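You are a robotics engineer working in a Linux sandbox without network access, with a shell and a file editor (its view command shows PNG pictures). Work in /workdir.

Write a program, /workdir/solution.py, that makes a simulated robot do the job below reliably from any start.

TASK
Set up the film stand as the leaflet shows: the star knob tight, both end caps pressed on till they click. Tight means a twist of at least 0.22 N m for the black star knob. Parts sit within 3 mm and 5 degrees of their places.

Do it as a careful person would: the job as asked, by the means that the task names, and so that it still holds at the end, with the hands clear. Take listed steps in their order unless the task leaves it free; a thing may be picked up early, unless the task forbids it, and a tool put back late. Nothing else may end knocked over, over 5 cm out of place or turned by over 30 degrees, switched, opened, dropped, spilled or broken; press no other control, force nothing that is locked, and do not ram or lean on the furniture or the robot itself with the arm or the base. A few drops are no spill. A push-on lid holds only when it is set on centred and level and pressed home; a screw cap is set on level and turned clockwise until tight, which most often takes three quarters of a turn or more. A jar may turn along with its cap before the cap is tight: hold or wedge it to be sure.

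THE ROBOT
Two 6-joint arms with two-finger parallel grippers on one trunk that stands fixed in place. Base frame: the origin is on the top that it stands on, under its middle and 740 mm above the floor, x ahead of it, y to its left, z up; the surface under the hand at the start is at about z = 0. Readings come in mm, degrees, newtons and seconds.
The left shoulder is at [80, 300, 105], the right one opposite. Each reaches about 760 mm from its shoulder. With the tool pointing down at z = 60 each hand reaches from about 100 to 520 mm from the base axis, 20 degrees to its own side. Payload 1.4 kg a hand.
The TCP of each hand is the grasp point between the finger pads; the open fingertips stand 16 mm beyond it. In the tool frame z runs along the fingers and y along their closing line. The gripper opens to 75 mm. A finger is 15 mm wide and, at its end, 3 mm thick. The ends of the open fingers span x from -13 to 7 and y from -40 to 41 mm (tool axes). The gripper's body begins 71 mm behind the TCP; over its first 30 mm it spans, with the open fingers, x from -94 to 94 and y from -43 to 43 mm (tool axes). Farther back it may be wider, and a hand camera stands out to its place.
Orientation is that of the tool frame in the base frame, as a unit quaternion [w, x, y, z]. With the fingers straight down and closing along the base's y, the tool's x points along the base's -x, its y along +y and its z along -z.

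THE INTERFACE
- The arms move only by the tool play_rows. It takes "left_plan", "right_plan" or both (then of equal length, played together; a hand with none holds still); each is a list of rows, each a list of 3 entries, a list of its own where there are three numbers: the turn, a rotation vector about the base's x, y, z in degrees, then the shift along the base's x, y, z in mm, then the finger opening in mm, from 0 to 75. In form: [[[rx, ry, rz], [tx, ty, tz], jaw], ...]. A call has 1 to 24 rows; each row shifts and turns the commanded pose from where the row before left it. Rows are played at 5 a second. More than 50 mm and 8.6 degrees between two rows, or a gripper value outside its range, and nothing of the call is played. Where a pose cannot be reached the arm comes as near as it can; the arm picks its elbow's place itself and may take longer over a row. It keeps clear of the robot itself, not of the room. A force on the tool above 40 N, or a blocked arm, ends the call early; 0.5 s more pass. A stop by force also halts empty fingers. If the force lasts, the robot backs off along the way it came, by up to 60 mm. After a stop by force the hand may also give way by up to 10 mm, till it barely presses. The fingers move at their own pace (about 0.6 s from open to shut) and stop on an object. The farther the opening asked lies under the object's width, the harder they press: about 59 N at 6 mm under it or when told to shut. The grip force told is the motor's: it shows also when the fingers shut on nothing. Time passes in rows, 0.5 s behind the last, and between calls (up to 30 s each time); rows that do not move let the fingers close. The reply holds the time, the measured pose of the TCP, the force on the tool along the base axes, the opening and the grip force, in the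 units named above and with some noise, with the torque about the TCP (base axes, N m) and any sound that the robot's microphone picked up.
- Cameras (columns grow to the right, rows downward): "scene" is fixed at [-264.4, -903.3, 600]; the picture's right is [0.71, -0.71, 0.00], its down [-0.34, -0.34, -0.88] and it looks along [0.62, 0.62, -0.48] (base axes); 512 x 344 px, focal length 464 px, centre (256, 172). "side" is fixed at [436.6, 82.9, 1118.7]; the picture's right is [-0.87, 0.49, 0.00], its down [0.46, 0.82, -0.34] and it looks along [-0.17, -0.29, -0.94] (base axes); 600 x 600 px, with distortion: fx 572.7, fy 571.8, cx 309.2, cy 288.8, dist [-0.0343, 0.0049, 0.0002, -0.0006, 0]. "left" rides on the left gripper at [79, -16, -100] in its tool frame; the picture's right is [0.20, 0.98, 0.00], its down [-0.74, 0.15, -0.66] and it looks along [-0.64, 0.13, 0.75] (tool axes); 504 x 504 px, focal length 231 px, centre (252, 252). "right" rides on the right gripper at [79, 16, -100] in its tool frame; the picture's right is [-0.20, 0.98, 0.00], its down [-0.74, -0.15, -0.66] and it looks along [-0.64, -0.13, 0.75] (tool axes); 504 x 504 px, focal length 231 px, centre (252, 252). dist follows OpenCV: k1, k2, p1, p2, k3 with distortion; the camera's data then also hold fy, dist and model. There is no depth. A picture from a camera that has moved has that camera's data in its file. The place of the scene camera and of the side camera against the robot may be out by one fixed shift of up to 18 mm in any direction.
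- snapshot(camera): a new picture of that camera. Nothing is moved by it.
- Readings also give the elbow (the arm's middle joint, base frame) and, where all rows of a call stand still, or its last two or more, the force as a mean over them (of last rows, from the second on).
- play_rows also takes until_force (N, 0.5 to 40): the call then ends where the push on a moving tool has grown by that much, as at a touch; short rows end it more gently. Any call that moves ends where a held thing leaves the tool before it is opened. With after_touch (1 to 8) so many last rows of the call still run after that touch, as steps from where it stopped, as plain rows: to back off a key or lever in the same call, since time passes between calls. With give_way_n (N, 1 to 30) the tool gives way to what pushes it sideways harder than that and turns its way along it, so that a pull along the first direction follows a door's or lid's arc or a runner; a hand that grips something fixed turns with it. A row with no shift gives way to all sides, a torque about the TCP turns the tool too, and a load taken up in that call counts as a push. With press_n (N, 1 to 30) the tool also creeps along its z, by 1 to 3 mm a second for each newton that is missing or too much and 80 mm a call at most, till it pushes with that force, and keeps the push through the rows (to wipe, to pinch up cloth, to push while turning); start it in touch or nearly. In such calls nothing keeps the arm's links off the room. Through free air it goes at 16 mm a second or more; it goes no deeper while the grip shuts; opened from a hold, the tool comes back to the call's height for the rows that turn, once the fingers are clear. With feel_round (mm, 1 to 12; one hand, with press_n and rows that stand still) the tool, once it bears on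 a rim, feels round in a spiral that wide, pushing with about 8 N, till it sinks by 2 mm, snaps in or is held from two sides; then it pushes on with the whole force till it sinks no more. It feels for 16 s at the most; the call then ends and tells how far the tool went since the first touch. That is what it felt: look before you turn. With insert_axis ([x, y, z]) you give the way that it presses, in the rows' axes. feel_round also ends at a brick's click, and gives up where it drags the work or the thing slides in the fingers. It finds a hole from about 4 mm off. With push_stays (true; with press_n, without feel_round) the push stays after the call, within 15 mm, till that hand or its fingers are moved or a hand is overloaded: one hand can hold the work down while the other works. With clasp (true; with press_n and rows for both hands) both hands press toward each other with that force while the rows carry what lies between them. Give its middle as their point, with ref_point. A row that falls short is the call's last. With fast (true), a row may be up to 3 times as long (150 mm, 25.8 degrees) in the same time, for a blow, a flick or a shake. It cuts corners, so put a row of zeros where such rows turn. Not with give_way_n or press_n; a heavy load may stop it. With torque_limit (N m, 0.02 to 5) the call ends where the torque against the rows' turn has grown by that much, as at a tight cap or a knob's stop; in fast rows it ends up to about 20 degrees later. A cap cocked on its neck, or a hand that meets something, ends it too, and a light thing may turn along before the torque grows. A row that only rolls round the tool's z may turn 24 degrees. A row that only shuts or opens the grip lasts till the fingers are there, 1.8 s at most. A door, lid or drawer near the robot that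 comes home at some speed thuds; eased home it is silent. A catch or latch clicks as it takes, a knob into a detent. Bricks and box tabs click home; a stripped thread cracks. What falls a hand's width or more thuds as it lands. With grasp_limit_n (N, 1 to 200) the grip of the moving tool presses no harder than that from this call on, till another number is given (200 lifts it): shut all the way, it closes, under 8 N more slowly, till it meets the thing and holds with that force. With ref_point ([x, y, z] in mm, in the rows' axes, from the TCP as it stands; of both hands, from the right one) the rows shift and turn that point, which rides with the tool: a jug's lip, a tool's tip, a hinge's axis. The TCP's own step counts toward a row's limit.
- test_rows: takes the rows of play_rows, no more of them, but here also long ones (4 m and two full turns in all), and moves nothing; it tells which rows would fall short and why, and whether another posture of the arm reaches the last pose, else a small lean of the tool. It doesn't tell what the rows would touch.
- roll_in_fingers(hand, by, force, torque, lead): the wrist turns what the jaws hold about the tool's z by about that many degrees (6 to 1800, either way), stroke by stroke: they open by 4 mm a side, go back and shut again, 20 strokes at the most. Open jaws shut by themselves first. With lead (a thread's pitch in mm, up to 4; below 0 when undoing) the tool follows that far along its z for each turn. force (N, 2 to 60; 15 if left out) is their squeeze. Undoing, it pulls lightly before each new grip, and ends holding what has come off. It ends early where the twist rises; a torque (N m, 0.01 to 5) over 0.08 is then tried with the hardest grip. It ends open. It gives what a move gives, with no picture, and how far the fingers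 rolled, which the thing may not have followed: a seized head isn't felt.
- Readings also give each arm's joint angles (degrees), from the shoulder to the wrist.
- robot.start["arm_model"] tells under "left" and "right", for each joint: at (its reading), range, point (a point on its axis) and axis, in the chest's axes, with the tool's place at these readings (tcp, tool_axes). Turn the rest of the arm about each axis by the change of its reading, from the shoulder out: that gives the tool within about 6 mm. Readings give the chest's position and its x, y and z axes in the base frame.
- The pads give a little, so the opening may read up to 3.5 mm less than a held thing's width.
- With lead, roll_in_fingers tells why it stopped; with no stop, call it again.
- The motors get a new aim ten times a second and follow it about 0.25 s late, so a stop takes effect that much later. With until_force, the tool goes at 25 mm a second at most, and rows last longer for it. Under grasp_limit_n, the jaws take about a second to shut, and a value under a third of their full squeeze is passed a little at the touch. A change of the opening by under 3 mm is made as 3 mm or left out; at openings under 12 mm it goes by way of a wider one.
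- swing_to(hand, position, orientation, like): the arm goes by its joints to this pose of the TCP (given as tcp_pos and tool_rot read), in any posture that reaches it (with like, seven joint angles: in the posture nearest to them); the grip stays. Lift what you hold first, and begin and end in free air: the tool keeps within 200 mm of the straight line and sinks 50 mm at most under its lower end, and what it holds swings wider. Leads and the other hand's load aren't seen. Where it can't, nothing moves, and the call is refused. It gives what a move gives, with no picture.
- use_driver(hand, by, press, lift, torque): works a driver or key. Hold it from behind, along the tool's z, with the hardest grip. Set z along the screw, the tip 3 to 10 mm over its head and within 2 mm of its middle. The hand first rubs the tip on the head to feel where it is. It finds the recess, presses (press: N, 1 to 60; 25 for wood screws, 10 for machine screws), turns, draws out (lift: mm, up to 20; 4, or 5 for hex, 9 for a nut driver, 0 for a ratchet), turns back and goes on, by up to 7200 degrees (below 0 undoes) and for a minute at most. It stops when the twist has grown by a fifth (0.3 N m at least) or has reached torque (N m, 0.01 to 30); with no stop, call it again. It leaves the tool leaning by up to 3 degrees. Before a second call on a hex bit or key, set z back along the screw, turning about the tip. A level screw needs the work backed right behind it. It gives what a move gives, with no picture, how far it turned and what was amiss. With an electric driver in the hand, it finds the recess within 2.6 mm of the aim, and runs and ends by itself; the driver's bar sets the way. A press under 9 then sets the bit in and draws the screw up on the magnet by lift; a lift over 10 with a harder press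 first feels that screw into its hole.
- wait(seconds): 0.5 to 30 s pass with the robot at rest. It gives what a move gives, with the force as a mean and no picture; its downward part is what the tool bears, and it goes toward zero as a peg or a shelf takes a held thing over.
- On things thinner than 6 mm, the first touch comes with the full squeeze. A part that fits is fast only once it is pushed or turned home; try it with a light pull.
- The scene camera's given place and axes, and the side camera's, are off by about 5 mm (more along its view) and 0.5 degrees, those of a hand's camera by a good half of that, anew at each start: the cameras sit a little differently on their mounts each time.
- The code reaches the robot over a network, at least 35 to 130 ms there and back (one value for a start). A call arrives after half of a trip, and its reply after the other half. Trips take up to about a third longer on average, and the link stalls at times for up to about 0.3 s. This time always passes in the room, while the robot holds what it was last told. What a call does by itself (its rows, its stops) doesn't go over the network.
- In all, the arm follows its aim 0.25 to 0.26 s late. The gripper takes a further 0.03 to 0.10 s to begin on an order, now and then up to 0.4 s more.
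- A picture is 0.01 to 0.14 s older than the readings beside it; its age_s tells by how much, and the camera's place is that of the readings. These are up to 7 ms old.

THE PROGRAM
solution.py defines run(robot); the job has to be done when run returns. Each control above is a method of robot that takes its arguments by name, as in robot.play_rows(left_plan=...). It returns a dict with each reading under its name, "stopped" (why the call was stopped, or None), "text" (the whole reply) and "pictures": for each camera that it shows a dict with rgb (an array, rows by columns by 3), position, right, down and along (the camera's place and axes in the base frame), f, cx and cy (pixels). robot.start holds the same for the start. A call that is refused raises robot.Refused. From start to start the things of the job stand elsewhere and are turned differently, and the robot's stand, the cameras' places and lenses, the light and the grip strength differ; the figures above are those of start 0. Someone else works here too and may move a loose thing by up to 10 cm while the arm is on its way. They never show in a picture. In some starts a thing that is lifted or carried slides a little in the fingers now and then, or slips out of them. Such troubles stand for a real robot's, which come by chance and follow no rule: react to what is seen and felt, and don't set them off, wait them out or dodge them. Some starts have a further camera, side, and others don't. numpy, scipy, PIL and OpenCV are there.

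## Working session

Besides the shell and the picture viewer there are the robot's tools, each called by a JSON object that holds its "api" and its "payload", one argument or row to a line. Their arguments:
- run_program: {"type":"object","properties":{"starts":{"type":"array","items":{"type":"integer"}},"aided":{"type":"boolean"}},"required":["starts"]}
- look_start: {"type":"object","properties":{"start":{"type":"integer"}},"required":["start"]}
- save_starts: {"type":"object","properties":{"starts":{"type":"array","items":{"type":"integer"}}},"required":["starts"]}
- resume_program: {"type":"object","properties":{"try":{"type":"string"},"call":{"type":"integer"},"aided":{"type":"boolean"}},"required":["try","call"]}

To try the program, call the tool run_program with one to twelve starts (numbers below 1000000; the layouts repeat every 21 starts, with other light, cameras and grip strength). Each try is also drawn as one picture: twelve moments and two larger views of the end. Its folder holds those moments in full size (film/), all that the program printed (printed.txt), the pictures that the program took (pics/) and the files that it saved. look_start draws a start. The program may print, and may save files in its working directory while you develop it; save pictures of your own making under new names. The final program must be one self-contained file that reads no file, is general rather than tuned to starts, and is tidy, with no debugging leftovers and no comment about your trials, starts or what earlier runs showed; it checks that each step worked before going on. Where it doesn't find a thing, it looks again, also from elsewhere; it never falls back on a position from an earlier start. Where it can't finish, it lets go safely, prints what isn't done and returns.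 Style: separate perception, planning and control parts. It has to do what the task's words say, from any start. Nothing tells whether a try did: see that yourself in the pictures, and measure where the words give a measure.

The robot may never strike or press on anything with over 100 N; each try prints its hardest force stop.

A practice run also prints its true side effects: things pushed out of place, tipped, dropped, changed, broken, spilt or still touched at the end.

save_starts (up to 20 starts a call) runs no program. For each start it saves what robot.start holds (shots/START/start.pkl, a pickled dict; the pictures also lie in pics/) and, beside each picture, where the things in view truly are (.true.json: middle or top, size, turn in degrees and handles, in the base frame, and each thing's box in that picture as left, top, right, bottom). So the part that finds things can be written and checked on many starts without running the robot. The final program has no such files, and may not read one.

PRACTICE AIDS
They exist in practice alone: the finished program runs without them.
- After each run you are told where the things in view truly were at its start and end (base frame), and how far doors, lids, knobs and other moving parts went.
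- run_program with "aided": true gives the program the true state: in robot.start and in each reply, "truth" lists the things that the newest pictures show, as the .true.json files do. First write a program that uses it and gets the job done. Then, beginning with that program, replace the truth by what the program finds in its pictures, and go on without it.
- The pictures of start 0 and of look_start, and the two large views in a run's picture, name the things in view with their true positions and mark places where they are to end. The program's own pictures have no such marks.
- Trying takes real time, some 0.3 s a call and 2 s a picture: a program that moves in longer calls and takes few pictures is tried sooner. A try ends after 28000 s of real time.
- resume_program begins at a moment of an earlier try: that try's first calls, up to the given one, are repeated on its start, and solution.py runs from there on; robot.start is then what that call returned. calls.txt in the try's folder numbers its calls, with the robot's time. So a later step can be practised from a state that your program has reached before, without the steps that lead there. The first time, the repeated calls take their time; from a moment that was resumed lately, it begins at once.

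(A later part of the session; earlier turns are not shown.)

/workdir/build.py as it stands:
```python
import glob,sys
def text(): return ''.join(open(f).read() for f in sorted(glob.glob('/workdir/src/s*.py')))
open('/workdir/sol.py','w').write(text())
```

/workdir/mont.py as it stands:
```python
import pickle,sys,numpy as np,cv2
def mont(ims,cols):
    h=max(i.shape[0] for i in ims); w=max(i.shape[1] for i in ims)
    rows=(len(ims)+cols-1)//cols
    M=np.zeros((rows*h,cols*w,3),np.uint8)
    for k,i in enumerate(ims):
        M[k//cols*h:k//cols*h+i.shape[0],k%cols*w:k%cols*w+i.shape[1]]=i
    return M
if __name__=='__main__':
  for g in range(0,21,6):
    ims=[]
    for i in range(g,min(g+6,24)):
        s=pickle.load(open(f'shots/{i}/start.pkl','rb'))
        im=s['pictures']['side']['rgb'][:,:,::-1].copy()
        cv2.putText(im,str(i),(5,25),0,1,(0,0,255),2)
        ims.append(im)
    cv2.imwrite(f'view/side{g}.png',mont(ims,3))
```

```bash
cd /workdir && cat src/s6_control.py; cat hooks.py
```

```text
# ======================================================================================
# Control: moving one arm
# ======================================================================================

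class Stuck(Exception):
    """The job can't be finished."""


class Setback(Exception):
    """A step did not go as planned; it may be tried again after a fresh look."""


def pose_of(position, rotation):
    pose = shift(vec(*position))
    pose[:3, :3] = rotation.as_matrix()
    return pose


def camera_of(data):
    return pose_of(data["position"], Rotation.from_matrix(np.array([data["right"], data["down"], data["along"]]).T))


class Arm:
    """Moves one arm. All moves start from the readings, so that what the joints give is made up."""

    def __init__(self, robot, hand, calibration):
        self.robot, self.hand, self.calibration = robot, hand, calibration
        self.load, self.clicked = None, False
        self.read(robot.start)
        self.jaw, self.lens = self.width, robot.start["pictures"][hand]
        self.mount, self.cast = inverse(self.reading) @ camera_of(self.lens), colour_cast(self.lens["rgb"])

    def read(self, reply):
        w, x, y, z = reply[f"{self.hand}_tool_rot"]
        self.reading = pose_of(reply[f"{self.hand}_tcp_pos"], Rotation.from_quat([x, y, z, w]))
        self.joints = solve_joints(self.hand, self.reading)
        self.width, self.twist = reply[f"{self.hand}_gripper_width"], reply[f"{self.hand}_moment"][2]
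        self.clicked |= any(sound in reply["text"] for sound in ("snap", "click"))
        self.stopped = reply.get("stopped")

    @property
    def tool(self):
        return self.calibration.tool(self.hand, self.joints)

    def picture(self, reply=None):
        data = (reply or self.robot.snapshot(camera=self.hand))["pictures"][self.hand]
        joints = solve_joints(self.hand, camera_of(data) @ inverse(self.mount))
        return Picture(self.hand, data, joints, self.width, self.cast)

    def blank_picture(self, joints):
        """Stands in for the picture that the camera would take in another posture."""
        return Picture(self.hand, self.lens, joints, self.width)

    def send(self, rows, **options):
        try:
            self.read(self.robot.play_rows(**{f"{self.hand}_plan": rows}, **options))
        except self.robot.Refused as refusal:
            raise Setback(f"a move of the {self.hand} arm was refused ({refusal})") from refusal

    def play(self, poses, rest=1, start=None, **options):
        """Plays rows through poses as the readings give them. Tells whether nothing stopped it.

        A hand that is held by the work names its own start: what it gives way by must not be made up.
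        The elbow is moved the more slowly the more it is stretched.
        """
        rows, still = [], [[0, 0, 0], [0, 0, 0], float(min(self.jaw, 75))]
        poses = np.array([self.reading if start is None else start] + poses)
        elbows = np.nan_to_num(solve_joints(self.hand, poses)[:, 2])
        for k in range(1, len(poses)):
            step, (least, most) = difference(poses[k], poses[k - 1]), sorted(elbows[k - 1:k + 1])
            parts = int(max(norm(step[:3]) / 49, norm(step[3:]) / 8.5, (most - least) / max(1.5, least / 5 - 4.8))) + 1
            rows += [[(step[3:] / parts).tolist(), (step[:3] / parts).tolist(), still[2]]] * parts
        rows += [still] * rest
        for first in range(0, len(rows), 24):
            self.send(rows[first:first + 24], **options)
            stopped = self.stopped
            if self.load and self.width < self.load.width - 4:
                self.send([still] * 3)
                self.load.width = self.width
                if self.width < 5:
                    raise Setback(f"the {self.load.thing.kind.name} slipped out of the fingers")
            if stopped:
                return False
        return True

    def follow(self, postures):
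        """Goes through free air from posture to posture, more slowly with a load. Backs off where it falls short."""
        poses, stride = [self.reading], 28.0 if self.load else 42.0
        for a, b in zip([self.joints] + postures, postures):
            line = forward(self.hand, np.linspace(a, b, 60))
            steps = np.abs([difference(after, before) for before, after in zip(line, line[1:])])
            length = np.r_[0, np.cumsum(np.maximum(norm(steps[:, :3]) / stride, norm(steps[:, 3:]) / 8))]
            shares = np.interp(np.linspace(0, length[-1], int(length[-1]) + 2), length, np.linspace(0, 1, 60))
            poses += list(forward(self.hand, a + np.r_[shares[1:], 1][:, None] * (b - a)))
        if not self.play(poses[1:], rest=0):
            raise Setback(f"the {self.hand} arm was stopped on its way")
        if norm(self.reading[:3, 3] - poses[-1][:3, 3]) > 15:
            self.play([], rest=4)
        if norm(self.reading[:3, 3] - poses[-1][:3, 3]) > 20:
            reached = np.argmin([norm(difference(pose, self.reading)) for pose in poses])
            self.play(poses[:max(reached, 1)][:-4:-1])
            raise Setback(f"the {self.hand} arm fell short")

    def reaches(self, pose):
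        return np.isfinite(self.calibration.joints(self.hand, pose, margin=-1.0)).all()

    def as_read(self, pose):
        if not self.reaches(pose):
            raise Setback(f"a pose is out of the {self.hand} arm's reach")
        return forward(self.hand, self.calibration.joints(self.hand, pose, margin=-1.0))

    def glide(self, pose, stride=15.0, **options):
        """Moves the tool straight to a true pose. Tells whether nothing stopped it."""
        step = difference(self.as_read(pose), self.reading)
        count = int(max(norm(step[:3]) / stride, norm(step[3:]) / 6)) + 1
        return self.play([nudge(self.reading, step * k / count) for k in range(1, count + 1)], **options)

    def leave(self, away, **options):
        """Shifts the tool by a vector, or by as much of it as the arm can."""
        poses = [shift(share * away) @ self.tool for share in np.linspace(1, 0.05, 20)]
        pose = next(filter(self.reaches, poses), None)
        if pose is not None:
            self.glide(pose, **options)

    def trace(self, poses, **options):
        """Moves the tool through true poses. Tells whether nothing stopped it."""
        return self.play([self.as_read(pose) for pose in poses], **options)

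    def press(self, force, **options):
        self.play([], rest=8, press_n=force, insert_axis=[0, 0, -1], **options)

    def grip(self, jaw):
        self.jaw = jaw
        self.play([], rest=2)


# ---- development hooks
import pickle as _pk, time as _t, traceback as _tb
np.set_printoptions(suppress=True, precision=2, linewidth=200)
_F = None; _PICS = []; _R = {}
def L(*a):
    print(f"[{_R.get('n',0)} {_R.get('t',0):.0f}s]", *a, file=_F, flush=True)
class _Robot:
    def __init__(s, r): s.r, s.start, s.Refused = r, r.start, r.Refused; _R['n'] = 0
    def __getattr__(s, n):
        def f(**k):
            r = getattr(s.r, n)(**k); _R['n'] += 1; _R['t'] = r.get('time_s', _R.get('t', 0))
            if 'truth' in r: _R['truth'] = r['truth']
            if n == 'play_rows':
                h = 'left' if 'left_plan' in k else 'right'; rows = k[h + '_plan']
                odd = [l[:150] for l in r['text'].split('\n') if not l.startswith(('time_s', 'left_', 'right_', 'chest', 'truth')) and 'joints allow' not in l]
                o = {a: b for a, b in k.items() if 'plan' not in a and a != 'insert_axis'}
                if odd or o or _R.get('v'): L('ODD' if odd else '  ', h[0], len(rows), np.sum([x[1] for x in rows], 0).round(1), o, r[h + '_tcp_pos'], 'F', r[h + '_ft_force'], 'M', r[h + '_moment'], 'w', r[h + '_gripper_width'], odd)
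            return r
        return f
def _wrap(cls, name, after):
    old = getattr(cls, name)
    def f(self, *a, **k):
        r = old(self, *a, **k); after(self, r, *a, **k); return r
    setattr(cls, name, f)
Picture.rgb = property(lambda p: balanced(p.raw, p.cast))
def _keep(tag, picture, view, thing_kind, pose, fit=None):
    if not _R.get('live'): return
    if not hasattr(picture, 'file'): _R['k'] = _R.get('k', 0) + 1; picture.file = f"b{_R['k']}.png"; cv2.imwrite(picture.file, picture.rgb.clip(0, 255).round().astype(np.uint8))
    _PICS.append(dict(n=_R.get('n', 0), tag=tag, hand=picture.hand, file=picture.file, f=picture.focal, c=picture.centre, joints=picture.joints, jaw=picture.jaw, camera=view, kind=thing_kind.name, pose=pose))
def _obs(S, r, p, t, *a, **k):
    _keep('obs', p, S.calibration.camera(p), t.kind, r.pose if r else t.pose, r)
    if S.wall: L('obs', t.kind.name, r and f's{r.support:.2f} sh{r.share:.2f} {r.pose[:3, 3].round(1)}', t.place.round(1))
_wrap(Scene, 'observe', _obs)
def _sl(S, r, p, kind, pose):
    T = S.calibration.tool(p.hand, p.joints); _keep('load', p, S.calibration.camera(p), kind, r.pose if r else T @ pose)
    if r: L('load', kind.name, f's{r.support:.2f} sh{r.share:.2f}', 'shift', difference(inverse(T) @ r.pose, pose).round(1), 'at', apply(inverse(S.stand.pose), r.pose[:3, 3]))
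    else: L('load NOT SEEN')
_wrap(Scene, 'see_load', _sl)
def _ck(S, r, p, t, cov, h=0):
    if cov[2, 2] > 4:
        _keep('check', p, S.calibration.camera(p), t.kind, r.pose if r else t.pose); L('seat', h, t.kind.name, r and f's{r.support:.2f} sh{r.share:.2f} n{r.count} {(r.pose[:3, 3] - t.place).round(1)}')
    elif r and r.share > .7 and (r.support < .5 or norm(r.pose[:3, 3] - t.place) > 4):
        _keep('review', p, S.calibration.camera(p), t.kind, r.pose); L('review', t.kind.name, f's{r.support:.2f} tint{r.tint:.2f} {(r.pose[:3, 3] - t.place).round(1)}')
_wrap(Scene, 'check', _ck)
_wrap(Scene, 'lose', lambda S, r, t, w: L('LOSE', t.kind.name, w))
def _fp(S, r, fresh, *a, **k):
    L('parts', len(S.things), [k.name for k in S.missing()], *(f'| {t.kind.name} {t.middle.round()} a{t.angle:.0f}{"!" * bool(t.askew)} q{t.quality:.2f} {_tr(t)}' for t in r if len(r) < 5))
    for t in r[:2]:
        for p in fresh[-2:]: _keep('found', p, S.calibration.camera(p), t.kind, t.pose)
_wrap(Scene, 'reconsider', lambda S, r, t, P: (L('parts', len(S.things), [k.name for k in S.missing()], *(f'| {x.kind.name} {x.middle.round()} a{x.angle:.0f}{"!" * bool(x.askew)} q{x.quality:.2f} {_tr(x)}' for x in S.things[-1:] if x.kind is t.kind and t not in S.phantoms), '| again'), [_keep('found', p, S.calibration.camera(p), t.kind, (t if t in S.phantoms else S.things[-1]).pose) for p in P]))
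def _tr(t):
    x = true_of(t.kind, t.middle); return f"TRUE {x['centre']} a{x['tilt']}" if x else ''
_wrap(Scene, 'find_parts', _fp)
def _la(J, r, *a):
    if r: _keep('look', r, J.calibration.camera(r), STAND, J.scene.stand.pose); L('look', r.hand, r.joints.round())
_wrap(Job, 'look', _la)
_oi = Job.inspect
def _insp(J, t): save_state(J, 'inspect', kind=t.kind.name, index=J.scene.things.index(t)); _oi(J, t); save_state(J, 'inspected', truth=true_of(t.kind, t.middle), kind=t.kind.name)
Job.inspect = _insp
_wrap(Planner, 'next_transfer', lambda P, r, t, s=None: L('PLAN', r and f'{r.thing.kind.name} {r.thing.place} {r.hand} tilt {angle_between(r.place.pose[:3, 2], -UP):.0f} cost {r.cost:.1f} lift {r.place.away[2]:.0f}/{r.seat.rise:.0f} back {norm(r.pick.away[:2]):.0f} skew {r.grip.skew} from {r.thing.angle:.0f}deg/tool {angle_between(r.pick.pose[:3, 2], -UP):.0f}' + ('' if r.seat is s else f' PARK {r.seat.pose[:3, 3]} at {angle_between(r.seat.pose[:3, 2], UP):.0f}deg')))
_wrap(Planner, 'drag', lambda P, r, t: L('PLAN drag', t.kind.name, t.middle.round(), r and (r.hand, r.move.round(), round(angle_between(r.touch.pose[:3, 2], -UP)))))
_wrap(Arm, 'grip', lambda A, r, jaw, **k: jaw == 0 and L('grip', A.width))
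_wrap(Job, 'sunk', lambda J, r, a, s, seated: L('sunk', round(r, 1), difference(a.tool, seated)[:2]))
_si = Setback.__init__
Setback.__init__ = lambda s, *a: (_si(s, *a), L('SETBACK', *a))[0]
_KN = {k.name: k for k in LOOSE_KINDS + (STAND, LEAFLET)}
def save_state(J, tag, **extra):
    S = J.scene; C = S.calibration
    T = [S.stand, S.leaflet] + S.things + [a.load.thing for a in J.arms.values() if a.load]
    T += [t for t in C.things if t not in T]
    d = dict(T=[(t.kind.name, t.pose, t.quality, t.fitted, t.stay, t.askew) for t in T], n=len(S.things), tracked=[T.index(t) for t in C.things], cov=C.cov, errors=C.errors, traces=S.traces,
             casts={h: a.cast for h, a in J.arms.items()}, tones=S.tones, wall=S.wall, bare=np.packbits(S.bare), arms={h: (a.mount, a.jaw, a.load and (T.index(a.load.thing), a.load.pose, a.load.width), a.reading, a.width, {k: a.lens[k] for k in ('f', 'cx', 'cy')}) for h, a in J.arms.items()}, extra=extra)
    _pk.dump(d, open(f"state{_R['n']}.pkl", 'wb')); L('STATE', tag)
def load_state(robot, path, n=None):
    import glob; d = _pk.load(open(glob.glob(path)[0], 'rb')); init = Arm.__init__
    def fake(a, robot, hand, cal):
        a.robot, a.hand, a.calibration, a.clicked = robot, hand, cal, False; a.mount, a.jaw, a.load, a.reading, a.width, a.lens = d['arms'][hand]
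        a.cast = d.get('casts', {}).get(hand, 1.0); a.lens['rgb'] = np.zeros((504, 504, 3), np.uint8); a.joints = solve_joints(hand, a.reading)
        if robot.start and 'left_tcp_pos' in robot.start: a.read(robot.start)
    Arm.__init__ = fake; J = Job(robot); Arm.__init__ = init; S = J.scene; C = S.calibration
    T = [Thing(_KN[n], *x) for n, *x in d['T']]; S.stand, S.leaflet, S.things = T[0], T[1], T[2:2 + d['n']]
    C.things, C.cov, C.errors = [T[i] for i in d['tracked']], d['cov'], d['errors']; S.tones, S.wall, S.traces = d['tones'], d['wall'], d['traces']
    if len(C.errors['left']) == 15:
        C.errors = {h: np.insert(e, [9] * 3, 0) for h, e in C.errors.items()}; at = [9] * 3 + [24] * 3; C.cov = np.insert(np.insert(C.cov, at, 0, 0), at, 0, 1)
    S.cells = np.stack(np.meshgrid(np.arange(-150, 950, 5.0), np.arange(-900, 900, 5.0), [0.0], indexing="ij"), -1)[:, :, 0]
    S.bare = np.unpackbits(d['bare'])[:S.cells[..., 0].size].reshape(S.cells.shape[:2]).astype(bool)
    for a in J.arms.values():
        if a.load: a.load = Load(T[a.load[0]], a.load[1], a.width)
    J.planner.choose_rests()
    _R['n'] = n or int(path.split('state')[-1][:-4])
    return J, d['extra']
def go_on(robot, path):
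    J, _ = load_state(robot, path); k = sum(t.fitted for t in J.scene.things)
    for step in STEPS[k:]: J.insist(step)
    J.withdraw()
_wrap(Job, 'survey', lambda J, r: save_state(J, 'survey'))
_wrap(Job, 'fit', lambda J, r, s: save_state(J, 'fitted ' + s.kind.name))
_wrap(Job, 'take', lambda J, r, w: save_state(J, 'taken ' + w.thing.kind.name))
_wrap(Job, 'recover', lambda J, r: save_state(J, 'recovered'))
_run = run
def run(robot):
    global _F
    _F = open('log.txt', 'w'); t = _t.time(); _PICS.clear(); _R['live'] = 1
    try: _run(_Robot(robot))
    except Exception: L(_tb.format_exc()); print(_tb.format_exc()[-150:])
    _pk.dump(_PICS, open('pics.pkl', 'wb')); import resource; L('real', round(_t.time() - t), 'cpu', round(_t.process_time()), 'MB', resource.getrusage(0).ru_maxrss // 1024); _F.close()
# ---- deliberate drops for testing the recovery
_rng = np.random.default_rng(1)
def inject(choose):
    """choose(kind) -> fraction of the carry at which to open the fingers, or None"""
    send, above = Arm.send, Job.carry
    def go_above(J, arm, option):
        _R['drop'] = choose(arm.load.thing.kind)
        _R['goal'] = (shift(option.away) @ option.pose)[:3, 3]
        try: above(J, arm, option)
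        finally: _R['drop'] = None
    def f(arm, rows, **o):
        if _R.get('drop') and arm.load:
            at = arm.tool[:3, 3] + np.cumsum([r[1] for r in rows], 0); near = np.flatnonzero(norm((at - _R['goal'])[:, :2]) < _R['drop'])
            if len(near):
                k = min(max(near[0] - 1, 0), 17); _R['drop'] = None; L('DROP', arm.load.thing.kind.name, at[k].round())
                rows = rows[:k] + [[a, b, min(75, arm.width + 22)] for a, b, _ in (rows[k:] + [[[0, 0, 0], [0, 0, 0], 0]] * 3)[:3]] + [[[0, 0, 0], [0, 0, 0], 0]] * 4
        send(arm, rows, **o)
    Arm.send, Job.carry = f, go_above
def true_of(kind, where):
    T = [t for t in _R.get('truth') or [] if t['name'] == kind.name]
    return min(T, key=lambda t: norm(np.subtract(t['centre'], where)[:2]), default=None)
```

```bash
cd /workdir && sed -n 1,75p runs/046_start166/log.txt | cut -c1-260; grep -l "left_gripper" runs/046_start166/* | head; sed -n '55,110p' runs/046_start166/calls.txt | cut -c1-220
```

```text
[52 72s] parts 12 []
[52 72s] STATE survey
[52 72s] PLAN white guide roller [404.63 205.49  11.59] left tilt 8 cost 2.7 lift 30/30 back 0 skew 0 from 0deg/tool 8 PARK [490. 320.   0.] at 0deg
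[54 104s] obs white guide roller s0.96 sh1.00 [404.6 205.3  11.4] [404.4 205.4  11.4]
[56 106s] obs white guide roller s0.94 sh1.00 [404.8 204.5  11.8] [404.6 205.1  11.7]
[57 107s]    l 5 [ -0.8   0.2 -16.6] {'until_force': 12} [402.5, 202.6, 69.6] F [1.6, 0.5, 0.8] M [0.0, 0.06, -0.04] w 39.2 []
[58 108s] grip 20.8
[60 110s] load white guide roller s0.86 sh0.59 shift [-0.3  0.1 -0.8 -0.2 -0.5  0. ] at [-30.53  34.11  61.52]
[60 110s] STATE taken white guide roller
[62 113s] load white guide roller s0.62 sh0.59 shift [ 0.2  0.3 -0.8 -0.5 -0.   0.1] at [-52.83 175.85  31.17]
[64 116s] ODD l 4 [ -0.5  -0.2 -10.6] {'until_force': 8} [489.9, 318.4, 57.4] F [2.8, 0.2, 2.2] M [-0.01, 0.01, -0.04] w 20.8 ["stopped in row 4 (left hand): the force on the tool changed by as much as was asked; the commanded pose now lies on the row's line, 
[66 119s] PLAN cork brake disc [501.59 417.84   0.  ] left tilt 16 cost 8.2 lift 80/125 back 0 skew 0 from 0deg/tool 16
[68 124s] obs cork brake disc s0.98 sh1.00 [500.3 417.9   0.5] [500.2 417.9   0.4]
[70 125s] obs cork brake disc s0.94 sh1.00 [500.3 417.9   0.1] [500.3 417.8   0.1]
[71 127s]    l 5 [ -1.3  -0.6 -19.5] {'until_force': 12} [498.0, 415.9, 21.6] F [0.0, 0.4, 1.2] M [0.01, 0.04, -0.06] w 74.8 []
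[72 128s] grip 56.7
[74 130s] load cork brake disc s0.84 sh0.86 shift [-0.9  0.2  1.  -0.  -0.6  0. ] at [-111.32  252.78   45.42]
[74 130s] STATE taken cork brake disc
[76 133s] load cork brake disc s0.84 sh0.87 shift [-0.8  0.2  0.8 -0.  -0.5  0. ] at [-48.11 122.31 140.  ]
[78 135s] load cork brake disc s0.89 sh0.87 shift [-0.7  0.1  0.6 -0.1 -0.3  0.1] at [  1.2   55.94 136.71]
[78 135s] obs film stand s0.86 sh0.61 [400.8 158.9  -0.2] [401.  158.9  -0. ]
[78 135s] load cork brake disc s0.89 sh0.87 shift [-0.1  0.   0.1  0.   0.   0. ] at [  1.54  56.75 136.99]
[80 136s] load cork brake disc s0.89 sh0.87 shift [ 0.1 -0.  -0.1  0.   0.   0. ] at [  0.01  54.43 132.9 ]
[80 136s] obs film stand s0.85 sh0.63 [401.  158.6  -0.1] [401.  158.7  -0.1]
[80 136s] load cork brake disc s0.88 sh0.87 shift [-0.  0.  0.  0. -0.  0.] at [ -0.05  54.67 132.94]
[83 140s]    l 7 [ -0.   -0.4 -10.5] {'until_force': 8} [436.0, 196.6, 138.1] F [-3.9, 0.7, -1.0] M [-0.03, -0.05, 0.0] w 56.7 []
[83 140s] sunk 8.1 [0.22 0.11]
[83 140s] sunk 8.1 [0.22 0.11]
[84 144s]    l 14 [ -0.9  -0.1 -60.9] {'until_force': 8} [435.2, 196.1, 78.1] F [-0.2, 0.3, 0.7] M [0.02, 0.03, 0.0] w 56.7 []
[84 144s] sunk 68.1 [ 0.12 -0.39]
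[87 147s] seat 0 cork brake disc s0.94 sh0.88 n126 [-0.2  0.3 -0. ]
[87 147s] seat 114.0 cork brake disc s0.22 sh1.00 n196 [ -2.8  -2.8 110.6]
[87 147s] STATE fitted cork brake disc
[87 147s] PLAN red core plug [754.24 280.73   0.  ] left tilt 53 cost 25.4 lift 30/30 back 45 skew 0 from 0deg/tool 53 PARK [390. 340.   0.] at 0deg
[89 155s] obs red core plug s0.93 sh1.00 [754.4 280.7   1.1] [754.2 280.7   0.4]
[91 156s] obs red core plug s0.82 sh1.00 [754.2 280.    2.5] [753.9 280.4   0.8]
[92 158s]    l 6 [ 16.    0.  -12.9] {'until_force': 12} [738.2, 277.8, 40.6] F [-6.5, 1.1, 0.1] M [-0.03, -0.07, -0.01] w 70.7 []
[93 159s] grip 28.1
[95 164s] LOSE red core plug [753.86 280.43   0.82]
[95 164s] SETBACK the fingers did not get the red core plug
[96 166s]    l 4 [ 0.4 -0.  40. ] {'until_force': 15} [693.1, 279.0, 130.3] F [0.2, 0.2, 0.7] M [0.01, -0.03, 0.01] w 71.0 []
[96 166s] STATE recovered
[98 170s] look left [  0.  20.  61.  69.  -1. 107.]
[98 170s] parts 12 [] | red core plug [759. 281.  15.] a0 q0.79 
[98 170s] STATE inspect
[98 170s] STATE inspected
[98 170s] PLAN red core plug [758.76 281.12   0.  ] left tilt 53 cost 33.9 lift 30/30 back 45 skew 0 from 0deg/tool 53 PARK [390. 340.   0.] at 0deg
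[100 179s] obs red core plug s0.93 sh1.00 [759.3 279.7   0.8] [759.1 279.7   0.1]
[102 181s] obs red core plug s0.89 sh1.00 [758.8 279.7   0.5] [758.8 279.7   0. ]
[103 183s]    l 7 [ 15.1  -1.4 -21.2] {'until_force': 12} [744.0, 277.9, 37.1] F [-6.9, 0.8, -0.8] M [-0.03, -0.05, 0.04] w 71.0 []
[104 184s] grip 0.0
[106 188s] LOSE red core plug [758.76 279.72   0.04]
[106 188s] SETBACK the fingers did not get the red core plug
[107 191s]    l 4 [ 0.3 -0.  40. ] {'until_force': 15} [697.7, 279.7, 126.3] F [-6.0, -0.5, -1.3] M [-0.01, -0.05, 0.02] w 70.7 []
[107 191s] STATE recovered
[109 194s] look left [  0.  19.  63.  68.  -1. 107.]
[109 194s] parts 12 [] | red core plug [806. 285.  15.] a0 q0.83 
[109 194s] STATE inspect
[109 194s] STATE inspected
[109 194s] PLAN None
[109 194s] PLAN None
[109 194s] PLAN drag red core plug [806. 285.  15.] None
[109 194s] LOSE red core plug [806.33 285.21   0.  ]
[109 194s] SETBACK there is no way to bring the red core plug to its place
[109 194s] STATE recovered
[111 226s] look left [-0. 20. 59. 71. -0. 61.]
[111 226s] parts 12 [] | red core plug [807. 284.  15.] a0 q0.69 
[111 226s] STATE inspect
[111 226s] STATE inspected
[111 226s] PLAN None
[111 226s] PLAN None
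[111 226s] PLAN drag red core plug [807. 284.  15.] None
[111 226s] LOSE red core plug [806.71 283.8    0.  ]
[111 226s] SETBACK there is no way to bring the red core plug to its place
[111 226s] STATE recovered
55 105.5 s play_rows
56 105.5 s snapshot
57 107.2 s play_rows
58 108.3 s play_rows
59 109.9 s play_rows
60 109.9 s snapshot
61 113.3 s play_rows
62 113.3 s snapshot
63 114.6 s play_rows
64 116.3 s play_rows
65 117.4 s play_rows
66 119.0 s play_rows
67 123.5 s play_rows
68 123.5 s snapshot
69 125.2 s play_rows
70 125.2 s snapshot
71 126.9 s play_rows
72 128.1 s play_rows
73 129.6 s play_rows
74 129.7 s snapshot
75 133.1 s play_rows
76 133.2 s snapshot
77 134.7 s play_rows
78 134.8 s snapshot
79 136.1 s play_rows
80 136.1 s snapshot
81 137.4 s play_rows
82 138.2 s play_rows
83 140.1 s play_rows
84 143.5 s play_rows
85 144.6 s play_rows
86 146.6 s play_rows
87 146.7 s snapshot
88 154.6 s play_rows
89 154.6 s snapshot
90 156.1 s play_rows
91 156.2 s snapshot
92 158.0 s play_rows
93 159.4 s play_rows
94 161.6 s play_rows
95 163.8 s play_rows
96 166.2 s play_rows
97 170.0 s play_rows
98 170.0 s snapshot
99 178.8 s play_rows
100 178.9 s snapshot
101 180.6 s play_rows
102 180.7 s snapshot
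103 182.7 s play_rows
104 183.9 s play_rows
105 185.7 s play_rows
106 188.2 s play_rows
107 190.6 s play_rows
108 194.5 s play_rows
109 194.6 s snapshot
110 226.5 s play_rowsgrep: runs/046_start166/film: Is a directory
grep: runs/046_start166/pics: Is a directory
```

View /workdir/runs/046_start166/film.png

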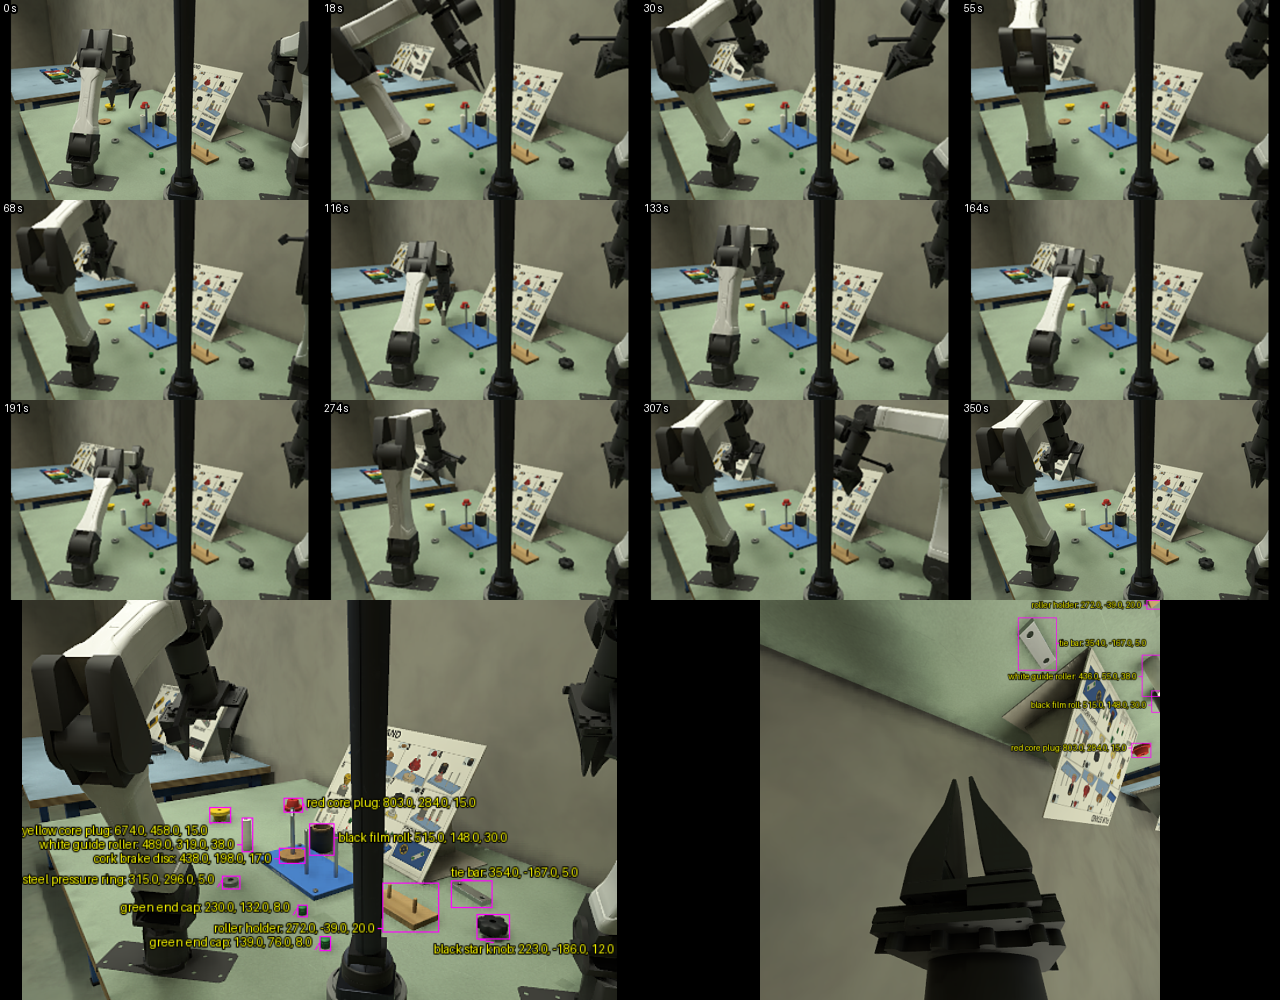

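```bash
cd /workdir && cat src/s2_models.py | sed -n 1,330p
```

```text
# ======================================================================================
# Models: the shapes of the parts, the stand and the robot
# ======================================================================================

def along_line(a, b, spacing):
    """Rows of a point, and the stretch of line that it stands for, from a to b."""
    count = max(1, round(norm(b - a) / spacing))
    return [(a + (b - a) * (k + 0.5) / count, (b - a) / count) for k in range(count)]


class Solid:
    """A convex body. An edge sample holds a point, a tangent and the normals on both sides."""

    def __init__(self, corners):
        corners = np.asarray(corners, float)
        hull = ConvexHull(corners)
        self.corners = corners[hull.vertices]
        self.planes = np.unique(hull.equations.round(5), axis=0)
        self.middle = (corners.min(0) + corners.max(0)) / 2
        self.radius = norm(corners - self.middle).max()
        normals, edges = hull.equations[:, :3], []
        for face, others in enumerate(hull.neighbors):
            for k, other in enumerate(others):
                if face < other and normals[face] @ normals[other] < 0.9999:
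                    ends = corners[np.delete(hull.simplices[face], k)]
                    edges += [(*sample, normals[face], normals[other])
                              for sample in along_line(*ends, max(1.5, self.radius / 40))]
        self.edges = np.array(edges)

    def distance(self, points):
        return (points @ self.planes[:, :3].T + self.planes[:, 3]).max(-1)

    def entry(self, eye, rays, swell):
        """At what multiple of each ray it enters the swollen body; infinity where it misses."""
        result = np.full(len(rays), np.inf)
        near = norm(np.cross(rays, self.middle - eye)) < (self.radius + 2 * abs(swell)) * norm(rays)
        if near.any():
            speed = rays[near] @ self.planes[:, :3].T + 1e-9
            reach = (swell - self.planes[:, 3] - self.planes[:, :3] @ eye) / speed
            enter = np.where(speed < 0, reach, 0).max(1)
            leave = np.where(speed > 0, reach, np.inf).min(1)
            result[near] = np.where(enter < leave, enter, np.inf)
        return result


def circle(radius, z, at=(0, 0), sides=40):
    a = np.linspace(0, 2 * np.pi, sides, endpoint=False)
    return np.c_[at[0] + radius * np.cos(a), at[1] + radius * np.sin(a), np.full(sides, z)]


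def lathe(*profile, at=(0, 0), sides=40):
    """A convex turned body from (radius, height) pairs."""
    return Solid(np.vstack([circle(radius, z, at, sides) for radius, z in profile]))


def block(xs, ys, zs):
    return Solid(list(itertools.product(xs, ys, zs)))


def rim(radius, z, facing=1, at=(0, 0)):
    """Edge samples round a hole in a level face."""
    points = circle(radius, z, at, max(16, int(4 * radius)))
    tangents = (np.roll(points, -1, 0) - np.roll(points, 1, 0)) / 2
    normals = np.tile(UP * facing, (len(points), 1))
    return np.stack([points, tangents, normals, normals], 1)


class Shape:
    """A thing made of convex bodies, with the rims of its holes. A smooth one shows no creases."""

    def __init__(self, *solids, rims=(), smooth=False):
        self.solids, self.smooth = solids, smooth
        self.edges = np.concatenate([solid.edges for solid in solids] + list(rims))
        self.corners = np.vstack([solid.corners for solid in solids])
        self.radius = norm(self.corners[:, :2]).max()

    def distance(self, points):
        return np.min([solid.distance(points) for solid in self.solids], 0)

    def entry(self, eye, rays, swell):
        return np.min([solid.entry(eye, rays, swell) for solid in self.solids], 0)

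    @lru_cache(maxsize=None)
    def skin(self, spacing):
        """Points spread over the surface."""
        points = [self.corners, self.edges[:, 0]]
        for solid in self.solids:
            low, high = solid.corners.min(0), solid.corners.max(0)
            axes = [np.linspace(a, b, int((b - a) / spacing) + 2) for a, b in zip(low, high)]
            grid = np.stack(np.meshgrid(*axes), -1).reshape(-1, 3)
            depths = grid @ solid.planes[:, :3].T + solid.planes[:, 3]
            depth, normal = depths.max(1), solid.planes[depths.argmax(1), :3]
            points.append((grid - normal * depth[:, None])[(depth < 0.1) & (depth > -spacing / 2)])
        points = np.vstack(points)
        points = points[self.distance(points) > -0.5]
        return points[np.unique(np.round(points / spacing), axis=0, return_index=True)[1]]


@dataclass(frozen=True, eq=False)
class Kind:
    """A sort of thing. Its frame lies in the middle of its foot, as it stands in the assembly.

    The shapes follow the edges that a camera sees, which lie a little inside the rounded corners.
    """
    name: str
    colour: str
    shape: Shape
    height: float
    width: float = 0.0  # across its y, where it is held
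    tips: tuple = ()  # how far above its foot the fingertips are in the usual grip and in a high one
    pinches: tuple = ()  # how far above its foot it can be pinched for turning it over
    rests: tuple = ((0, 0),)  # angles from upright at which it can lie, and from which it still tips back there
    symmetry: float = 0.0  # it looks the same after a turn by this; 0 stands for any turn
    two_ended: bool = False
    count: int = 1

    @property
    def opening(self):
        return min(75.0, self.width + 17.0)

    def resting(self, angle):
        """Its pose on the table with its middle over the origin and its axis leaning by an angle toward x."""
        pose = turn(1, angle) @ turn(2, self.symmetry / 2 * (45 < angle < 135)) @ shift(0, 0, -self.height / 2)
        inset = self.shape.corners[:, 2].min() * abs(pose[2, 2])
        return raised(pose, inset - apply(pose, self.shape.corners)[:, 2].min())


def drum(radius, height, hole, bevel):
    return Shape(lathe((radius, bevel), (radius, height - bevel)),
                 rims=[rim(hole, height - bevel), rim(hole, bevel, -1)])


def plug(flange_up):
    def level(z):
        return 30 - z if flange_up else z
    return Shape(lathe((27, level(0.4)), (27, level(9.5))),
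                 lathe((18.6, level(9.5)), (18.6, level(18.6)), (15.5, level(30))),
                 rims=[rim(5.9, level(30), 1 - 2 * flange_up), rim(5.6, level(0.4), 2 * flange_up - 1)])


def star_knob():
    profile = ((7.7, 8), (8, 8.3), (8, 22.2), (7.4, 23.5), (6.2, 24))
    lobes = [lathe(*profile, at=direction(yaw) * 16, sides=16) for yaw in range(0, 360, 60)]
    return Shape(lathe((13, 0), (13, 24), sides=24), *lobes, rims=[rim(5.3, 24), rim(5.3, 0, -1)], smooth=True)


def film_roll():
    return Shape(lathe((27.6, 4.6), (27.6, 55.4)), lathe((21.8, 0), (21.8, 60)), rims=[rim(19, 60), rim(19, 0, -1)])


def tie_bar():
    return Shape(block((-42, 42), (-12, 12), (0.2, 9.8)),
                 rims=[rim(4.5, z, facing, (x, 0)) for x in (-30.1, 30.1) for z, facing in ((9.8, 1), (0.2, -1))])


def end_cap():
    return Shape(lathe((7.5, 0), (8, 0.5), (8, 14.5), (6.8, 15.5), (5, 16)), rims=[rim(4, 0, -1)], smooth=True)


def roller_holder():
    return Shape(block((-60, 60), (-30, 30), (0.5, 11.5)),
                 *(lathe((3.5, 11.5), (3.5, 40), at=(x, 0), sides=12) for x in (-30, 30)))


CORK = Kind("cork brake disc", "brown", drum(30, 10, 5.5, 0.3), height=10, width=60, tips=(2.5, 4.5),
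            pinches=(5,), rests=((0, 50), (90, 90)), two_ended=True)
RED_PLUG = Kind("red core plug", "red", plug(flange_up=False), height=30, width=54, tips=(2.5, 20),
                pinches=(5, 23), rests=((0, 50), (119, 128), (180, 180)))
FILM_ROLL = Kind("black film roll", "dusky", film_roll(), height=60, width=56, tips=(24, 36),
                 pinches=(30, 42), rests=((0, 20), (90, 90)), two_ended=True)
YELLOW_PLUG = Kind("yellow core plug", "yellow", plug(flange_up=True), height=30, width=54, tips=(18, 21),
                   pinches=(25, 7), rests=((0, 24), (61, 98), (180, 180)))
RING = Kind("steel pressure ring", "pale", drum(16, 10, 6.2, 0.2), height=10, width=32, tips=(2.5, 4.5),
            pinches=(5,), rests=((0, 45), (90, 90)), two_ended=True)
KNOB = Kind("black star knob", "black", star_knob(), height=24, width=42, tips=(8, 13),
            pinches=(14,), rests=((0, 24), (90, 104), (180, 180)), symmetry=60)
ROLLER = Kind("white guide roller", "pale", drum(11, 75, 4.5, 0.4), height=75, width=22, tips=(42, 58),
              pinches=(60, 45), rests=((0, 4), (90, 90)), two_ended=True, count=2)
TIE_BAR = Kind("tie bar", "pale", tie_bar(), height=10, width=24, tips=(2.5, 4.5),
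               pinches=(6,), rests=((0, 58), (90, 90)), symmetry=180, two_ended=True)
CAP = Kind("green end cap", "green", end_cap(), height=16, width=16, tips=(4, 8),
           pinches=(8,), rests=((0, 24), (90, 115), (180, 180)), count=2)
HOLDER = Kind("roller holder", "brown", roller_holder(), height=40, symmetry=180)
LOOSE_KINDS = (HOLDER, RED_PLUG, YELLOW_PLUG, CORK, FILM_ROLL, KNOB, CAP, ROLLER, TIE_BAR, RING)

SPINDLE, PINS = vec(0, 55, 126), (vec(-20, -30, 108), vec(20, -75, 108))
STAND = Kind("film stand", "blue", Shape(block((-60, 60), (-115, 115), (0.7, 11)), *(
    lathe((radius, 11), (radius, top[2] - 1.1), (radius - 1.1, top[2]), at=top, sides=24)
    for top, radius in ((SPINDLE, 4.7), (PINS[0], 3.85), (PINS[1], 3.85)))), height=126, symmetry=360)


@dataclass(frozen=True, eq=False)
class Step:
    """A step of the leaflet: what goes over which post, the height at which its foot ends up,
    and how far it may slide down by itself where the gripper has no room to follow."""
    kind: Kind
    post: np.ndarray
    height: float
    slide: float = 0.0

    @property
    def depth(self):
        return self.post[2] - self.height

    @property
    def pose(self):
        """The part's place in the stand's frame."""
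        return shift(*self.post[:2], self.height) @ turn(2, heading(PINS[1] - PINS[0]))


STEPS = (
    Step(CORK, SPINDLE, 12, slide=60), Step(RED_PLUG, SPINDLE, 22, slide=50), Step(FILM_ROLL, SPINDLE, 32, slide=10),
    Step(YELLOW_PLUG, SPINDLE, 72, slide=10), Step(RING, SPINDLE, 102), Step(KNOB, SPINDLE, 112),
    Step(ROLLER, PINS[0], 12, slide=20), Step(ROLLER, PINS[1], 12, slide=20),
    Step(TIE_BAR, (PINS[0] + PINS[1]) / 2, 87), Step(CAP, PINS[0], 98), Step(CAP, PINS[1], 98))


def prism(half_length, *section):
    return Solid([(x, y, z) for x in (-half_length, half_length) for y, z in section])


LEAFLET = Kind("leaflet", "paper", Shape(prism(210, (-96, 3), (-93, 1.5), (46, 263.5), (43, 265))),
               height=265, symmetry=360)
LEAFLET_BULK = Shape(prism(210, (-97, 0), (-97, 4), (42, 266), (48, 266), (97, 0)))

FINGER_SECTIONS = ((16, -4.4, 2.7), (-11, -29.3, 7.5), (-24, -41.2, 12.9), (-42, -60, 20.6), (-51, -94, 24.5),
                   (-70, -94, 24.5))


def finger_solids(jaw, sections):
    """Both fingers between cross-sections, each given as its z, its farthest x and its thickness."""
    return [Solid([(x, side * (jaw / 2 + w), z) for z, far, thick in pair for x in (far, 6) for w in (0, thick)])
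            for side in (1, -1) for pair in zip(sections, sections[1:])]


@lru_cache(maxsize=None)
def fingers(jaw):
    """The slender ends of the fingers in the tool's frame."""
    return Shape(*finger_solids(jaw, FINGER_SECTIONS[:3]), smooth=True)


@lru_cache(maxsize=None)
def palm(jaw):
    """The rest of the gripper in the tool's frame."""
    return Shape(*finger_solids(jaw, FINGER_SECTIONS[2:]), block((-94, 4), (-45, 45), (-100, -64)))


@lru_cache(maxsize=None)
def hand_camera(hand):
    """The camera and its stick in the tool's frame."""
    lens = CAMERA_MOUNT[hand]
    body = apply(lens, np.array(list(itertools.product((-16, 16), (-16, 16), (-28, -1)))))
    stick = [(x, y + dy, z + dz) for x, y, z in ((-20, 0, -125), lens[:3, 3] - lens[:3, 2] * 18)
             for dy in (-7, 7) for dz in (-7, 7)]
    return Shape(Solid(body), Solid(stick))


ARM_BALLS = (
    ((0, 0, 0, 52), (0, 0, 65, 42), (0, 0, 130, 42), (0, 0, 195, 45), (0, 0, 264, 60)),
    ((40, 0, 55, 55), (100, 0, 60, 36), (150, 0, 60, 35), (200, 0, 60, 35), (245, 0, 60, 42)),
    ((0, 0, 35, 40), (0, 0, 0, 40), (60, 0, 0, 42)),
    ((-44, 0, -140, 38), (-44, 0, -110, 38)))

ROBOT_POLE = Shape(
    lathe((51, 0), (51, 42), sides=16), lathe((46, 42), (46, 56), (31, 100), sides=12),
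    Solid(np.vstack([circle(23, 95, at=(4, 0), sides=8), circle(28, 700, at=(-235, 0), sides=8)])))
ROBOT_FEET = Shape(
    *(block((22, 98), (y - 102, y + 102), (0, 4)) for y in (-300, 300)),
    *(lathe((36, 0), (48, 60), (48, 140), at=(60, y), sides=12) for y in (-300, 300)), *ROBOT_POLE.solids)


@dataclass(eq=False)
class Thing:
    """A thing of the job and where it is believed to be."""
    kind: Kind
    pose: np.ndarray
    quality: float = 0.0
    fitted: bool = False
    stay: bool = False  # it may stay where it is till its turn comes
    askew: bool = False  # it leans or hangs on something instead of lying in one of its rests

    @property
    def place(self):
        return self.pose[:3, 3]

    @property
    def middle(self):
        return apply(self.pose, UP * self.kind.height / 2)

    @property
    def bottom(self):
        return apply(self.pose, self.kind.shape.corners)[:, 2].min()

    @property
    def angle(self):
        """How far it is from upright."""
        angle = angle_between(self.pose[:3, 2], UP)
        return min(angle, 180 - angle) if self.kind.two_ended else angle

    @property
    def ends(self):
        """The poses in which it looks as it does, apart from turns about its axis."""
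        return [self.pose] + [self.pose @ shift(0, 0, self.kind.height) @ turn(0, 180)] * self.kind.two_ended

    @property
    def inside(self):
        """Some points a little under its surface."""
        skin = self.kind.shape.skin(6)
        return 0.75 * apply(self.pose, skin[::len(skin) // 60 | 1]) + 0.25 * self.middle

    def play(self, across, up, yaw):
        """The covariance of its pose if its middle and its heading are in doubt by so much."""
        lever, lean = np.eye(6), 2 + yaw / 2 if self.askew else 0.1
        lever[:3, 3:] = np.radians(np.cross(np.eye(3), self.place - self.middle).T)
        shows_yaw = self.kind.symmetry or abs(self.pose[2, 2]) < 0.99
        return lever @ spread(across, across, up + 2 * self.askew, lean, lean, yaw if shows_yaw else 0.1) @ lever.T

    def overlaps(self, other):
        """Whether the two would fill much of the same room."""
        return any((a.kind.shape.distance(apply(inverse(a.pose), b.inside)) < 0).mean() > 0.15
                   for a, b in ((self, other), (other, self)))
```

```bash
cd /workdir && cat pv.py off.py; python -W ignore pv.py 046_start166 500 89o 91o 100o 102o; grep -h "grip " runs/04[0-6]*/log.txt | wc -l
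```

```text
# python pv.py RUN size n[tagletter][w] ...   (w = whole picture)
from off import *
KN={k.name:k for k in LOOSE_KINDS+(STAND,)}
def dpic(d): return Picture(d['hand'],dict(rgb=cv2.imdecode(d['jpg'],1),f=d['f'],cx=d['c'][0]+.5,cy=d['c'][1]+.5),d['joints'],d['jaw'])
def dview(d):
    p=dpic(d); tool=d['camera']@inverse(CAMERA_MOUNT[d['hand']])
    return View(p,d['camera'],vec(.155,.02),[(fingers(round(d['jaw'])),tool,1.5),(palm(round(d['jaw'])),tool,2)])
if __name__=='__main__':
    ims=[]; size=int(sys.argv[2]); last=None
    for a in sys.argv[3:]:
        run=sys.argv[1]
        if ':' in a: run,a=a.split(':')
        if run!=last: P=pics(run); last=run
        w=a.endswith('w'); a=a.rstrip('w')
        ds=[d for d in P if a in (f"{d['n']}",f"{d['n']}{d['tag'][0]}")]
        for d in ds[-1:]:
            im=draw(dview(d),[(KN[d['kind']].shape,d['pose'])],size=size,whole=w,pad=25); cv2.putText(im,f"{d['n']}",(2,12),0,.45,(0,0,255),1); ims.append(im)
    cv2.imwrite('view/a.png',mont(ims,max(1,1500//size)))
# offline helpers with hooks: load states and pictures
import build, sys, glob, pickle, io
src=open('/workdir/sol.py').read()+open('/workdir/hooks.py').read()
exec(compile(src,'sol+hooks','exec'),globals())
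_F=sys.stdout
from mont import mont
class Fake: start=None; Refused=Exception
def state(run,n): return load_state(Fake(),f'/workdir/runs/{run}*/state{n}.pkl')
def pics(run):
    f=glob.glob(f'/workdir/runs/{run}*/pics.pkl')[0]; P=pickle.load(open(f,'rb'))
    for d in P:
        if 'file' in d: d['jpg']=np.fromfile(f[:-8]+d['file'],np.uint8)
    return P
def pic(run,n):
    d=next(d for d in pics(run) if d['n']==n)
    return Picture(d['hand'],dict(rgb=cv2.imdecode(d['jpg'],1),f=d['f'],cx=d['c'][0]+.5,cy=d['c'][1]+.5),d['joints'],d['jaw'])
def draw(view,items,pad=14,size=600,whole=False):
    os_=[Outline(view,s,p,most=300) for s,p in items]; px=np.vstack([o.pixels for o in os_])
    if len(px)==0 or whole: lo,hi=np.zeros(2,int),np.array([503,503])
    else: lo=np.maximum(px.min(0)-pad,0).astype(int); hi=np.minimum(px.max(0)+pad,503).astype(int)
    k=size/max(hi-lo)
    c=cv2.resize((255*(view.picture.rgb[lo[1]:hi[1],lo[0]:hi[0],::-1]/255.)**.75).astype(np.uint8),None,fx=k,fy=k,interpolation=cv2.INTER_CUBIC)
    for o in os_:
        for p,ou in zip(o.pixels,o.outer): cv2.circle(c,tuple((((p-lo+.5)*k-.5)*16).astype(int).tolist()),14,(255,0,255) if ou else (255,255,0),-1,cv2.LINE_AA,4)
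    return c
KN=_KN
import json
def raw_pics(run,J,lo=1,hi=10**6,jaw=10):
    out=[]
    for f in sorted(glob.glob(f'/workdir/runs/{run}*/pics/*_[lr]*.json')):
        n=int(f.split('/')[-1][:3]); hand=f.split('_')[-1][:-5]
        if not lo<=n<=hi: continue
        d=json.load(open(f)); d['rgb']=cv2.imread(f[:-4]+'png')[...,::-1]; a=J.arms[hand]
        p=Picture(hand,d,solve_joints(hand,camera_of(d)@inverse(a.mount)),jaw,a.cast); p.n=n; out.append(p)
    return out
746
```

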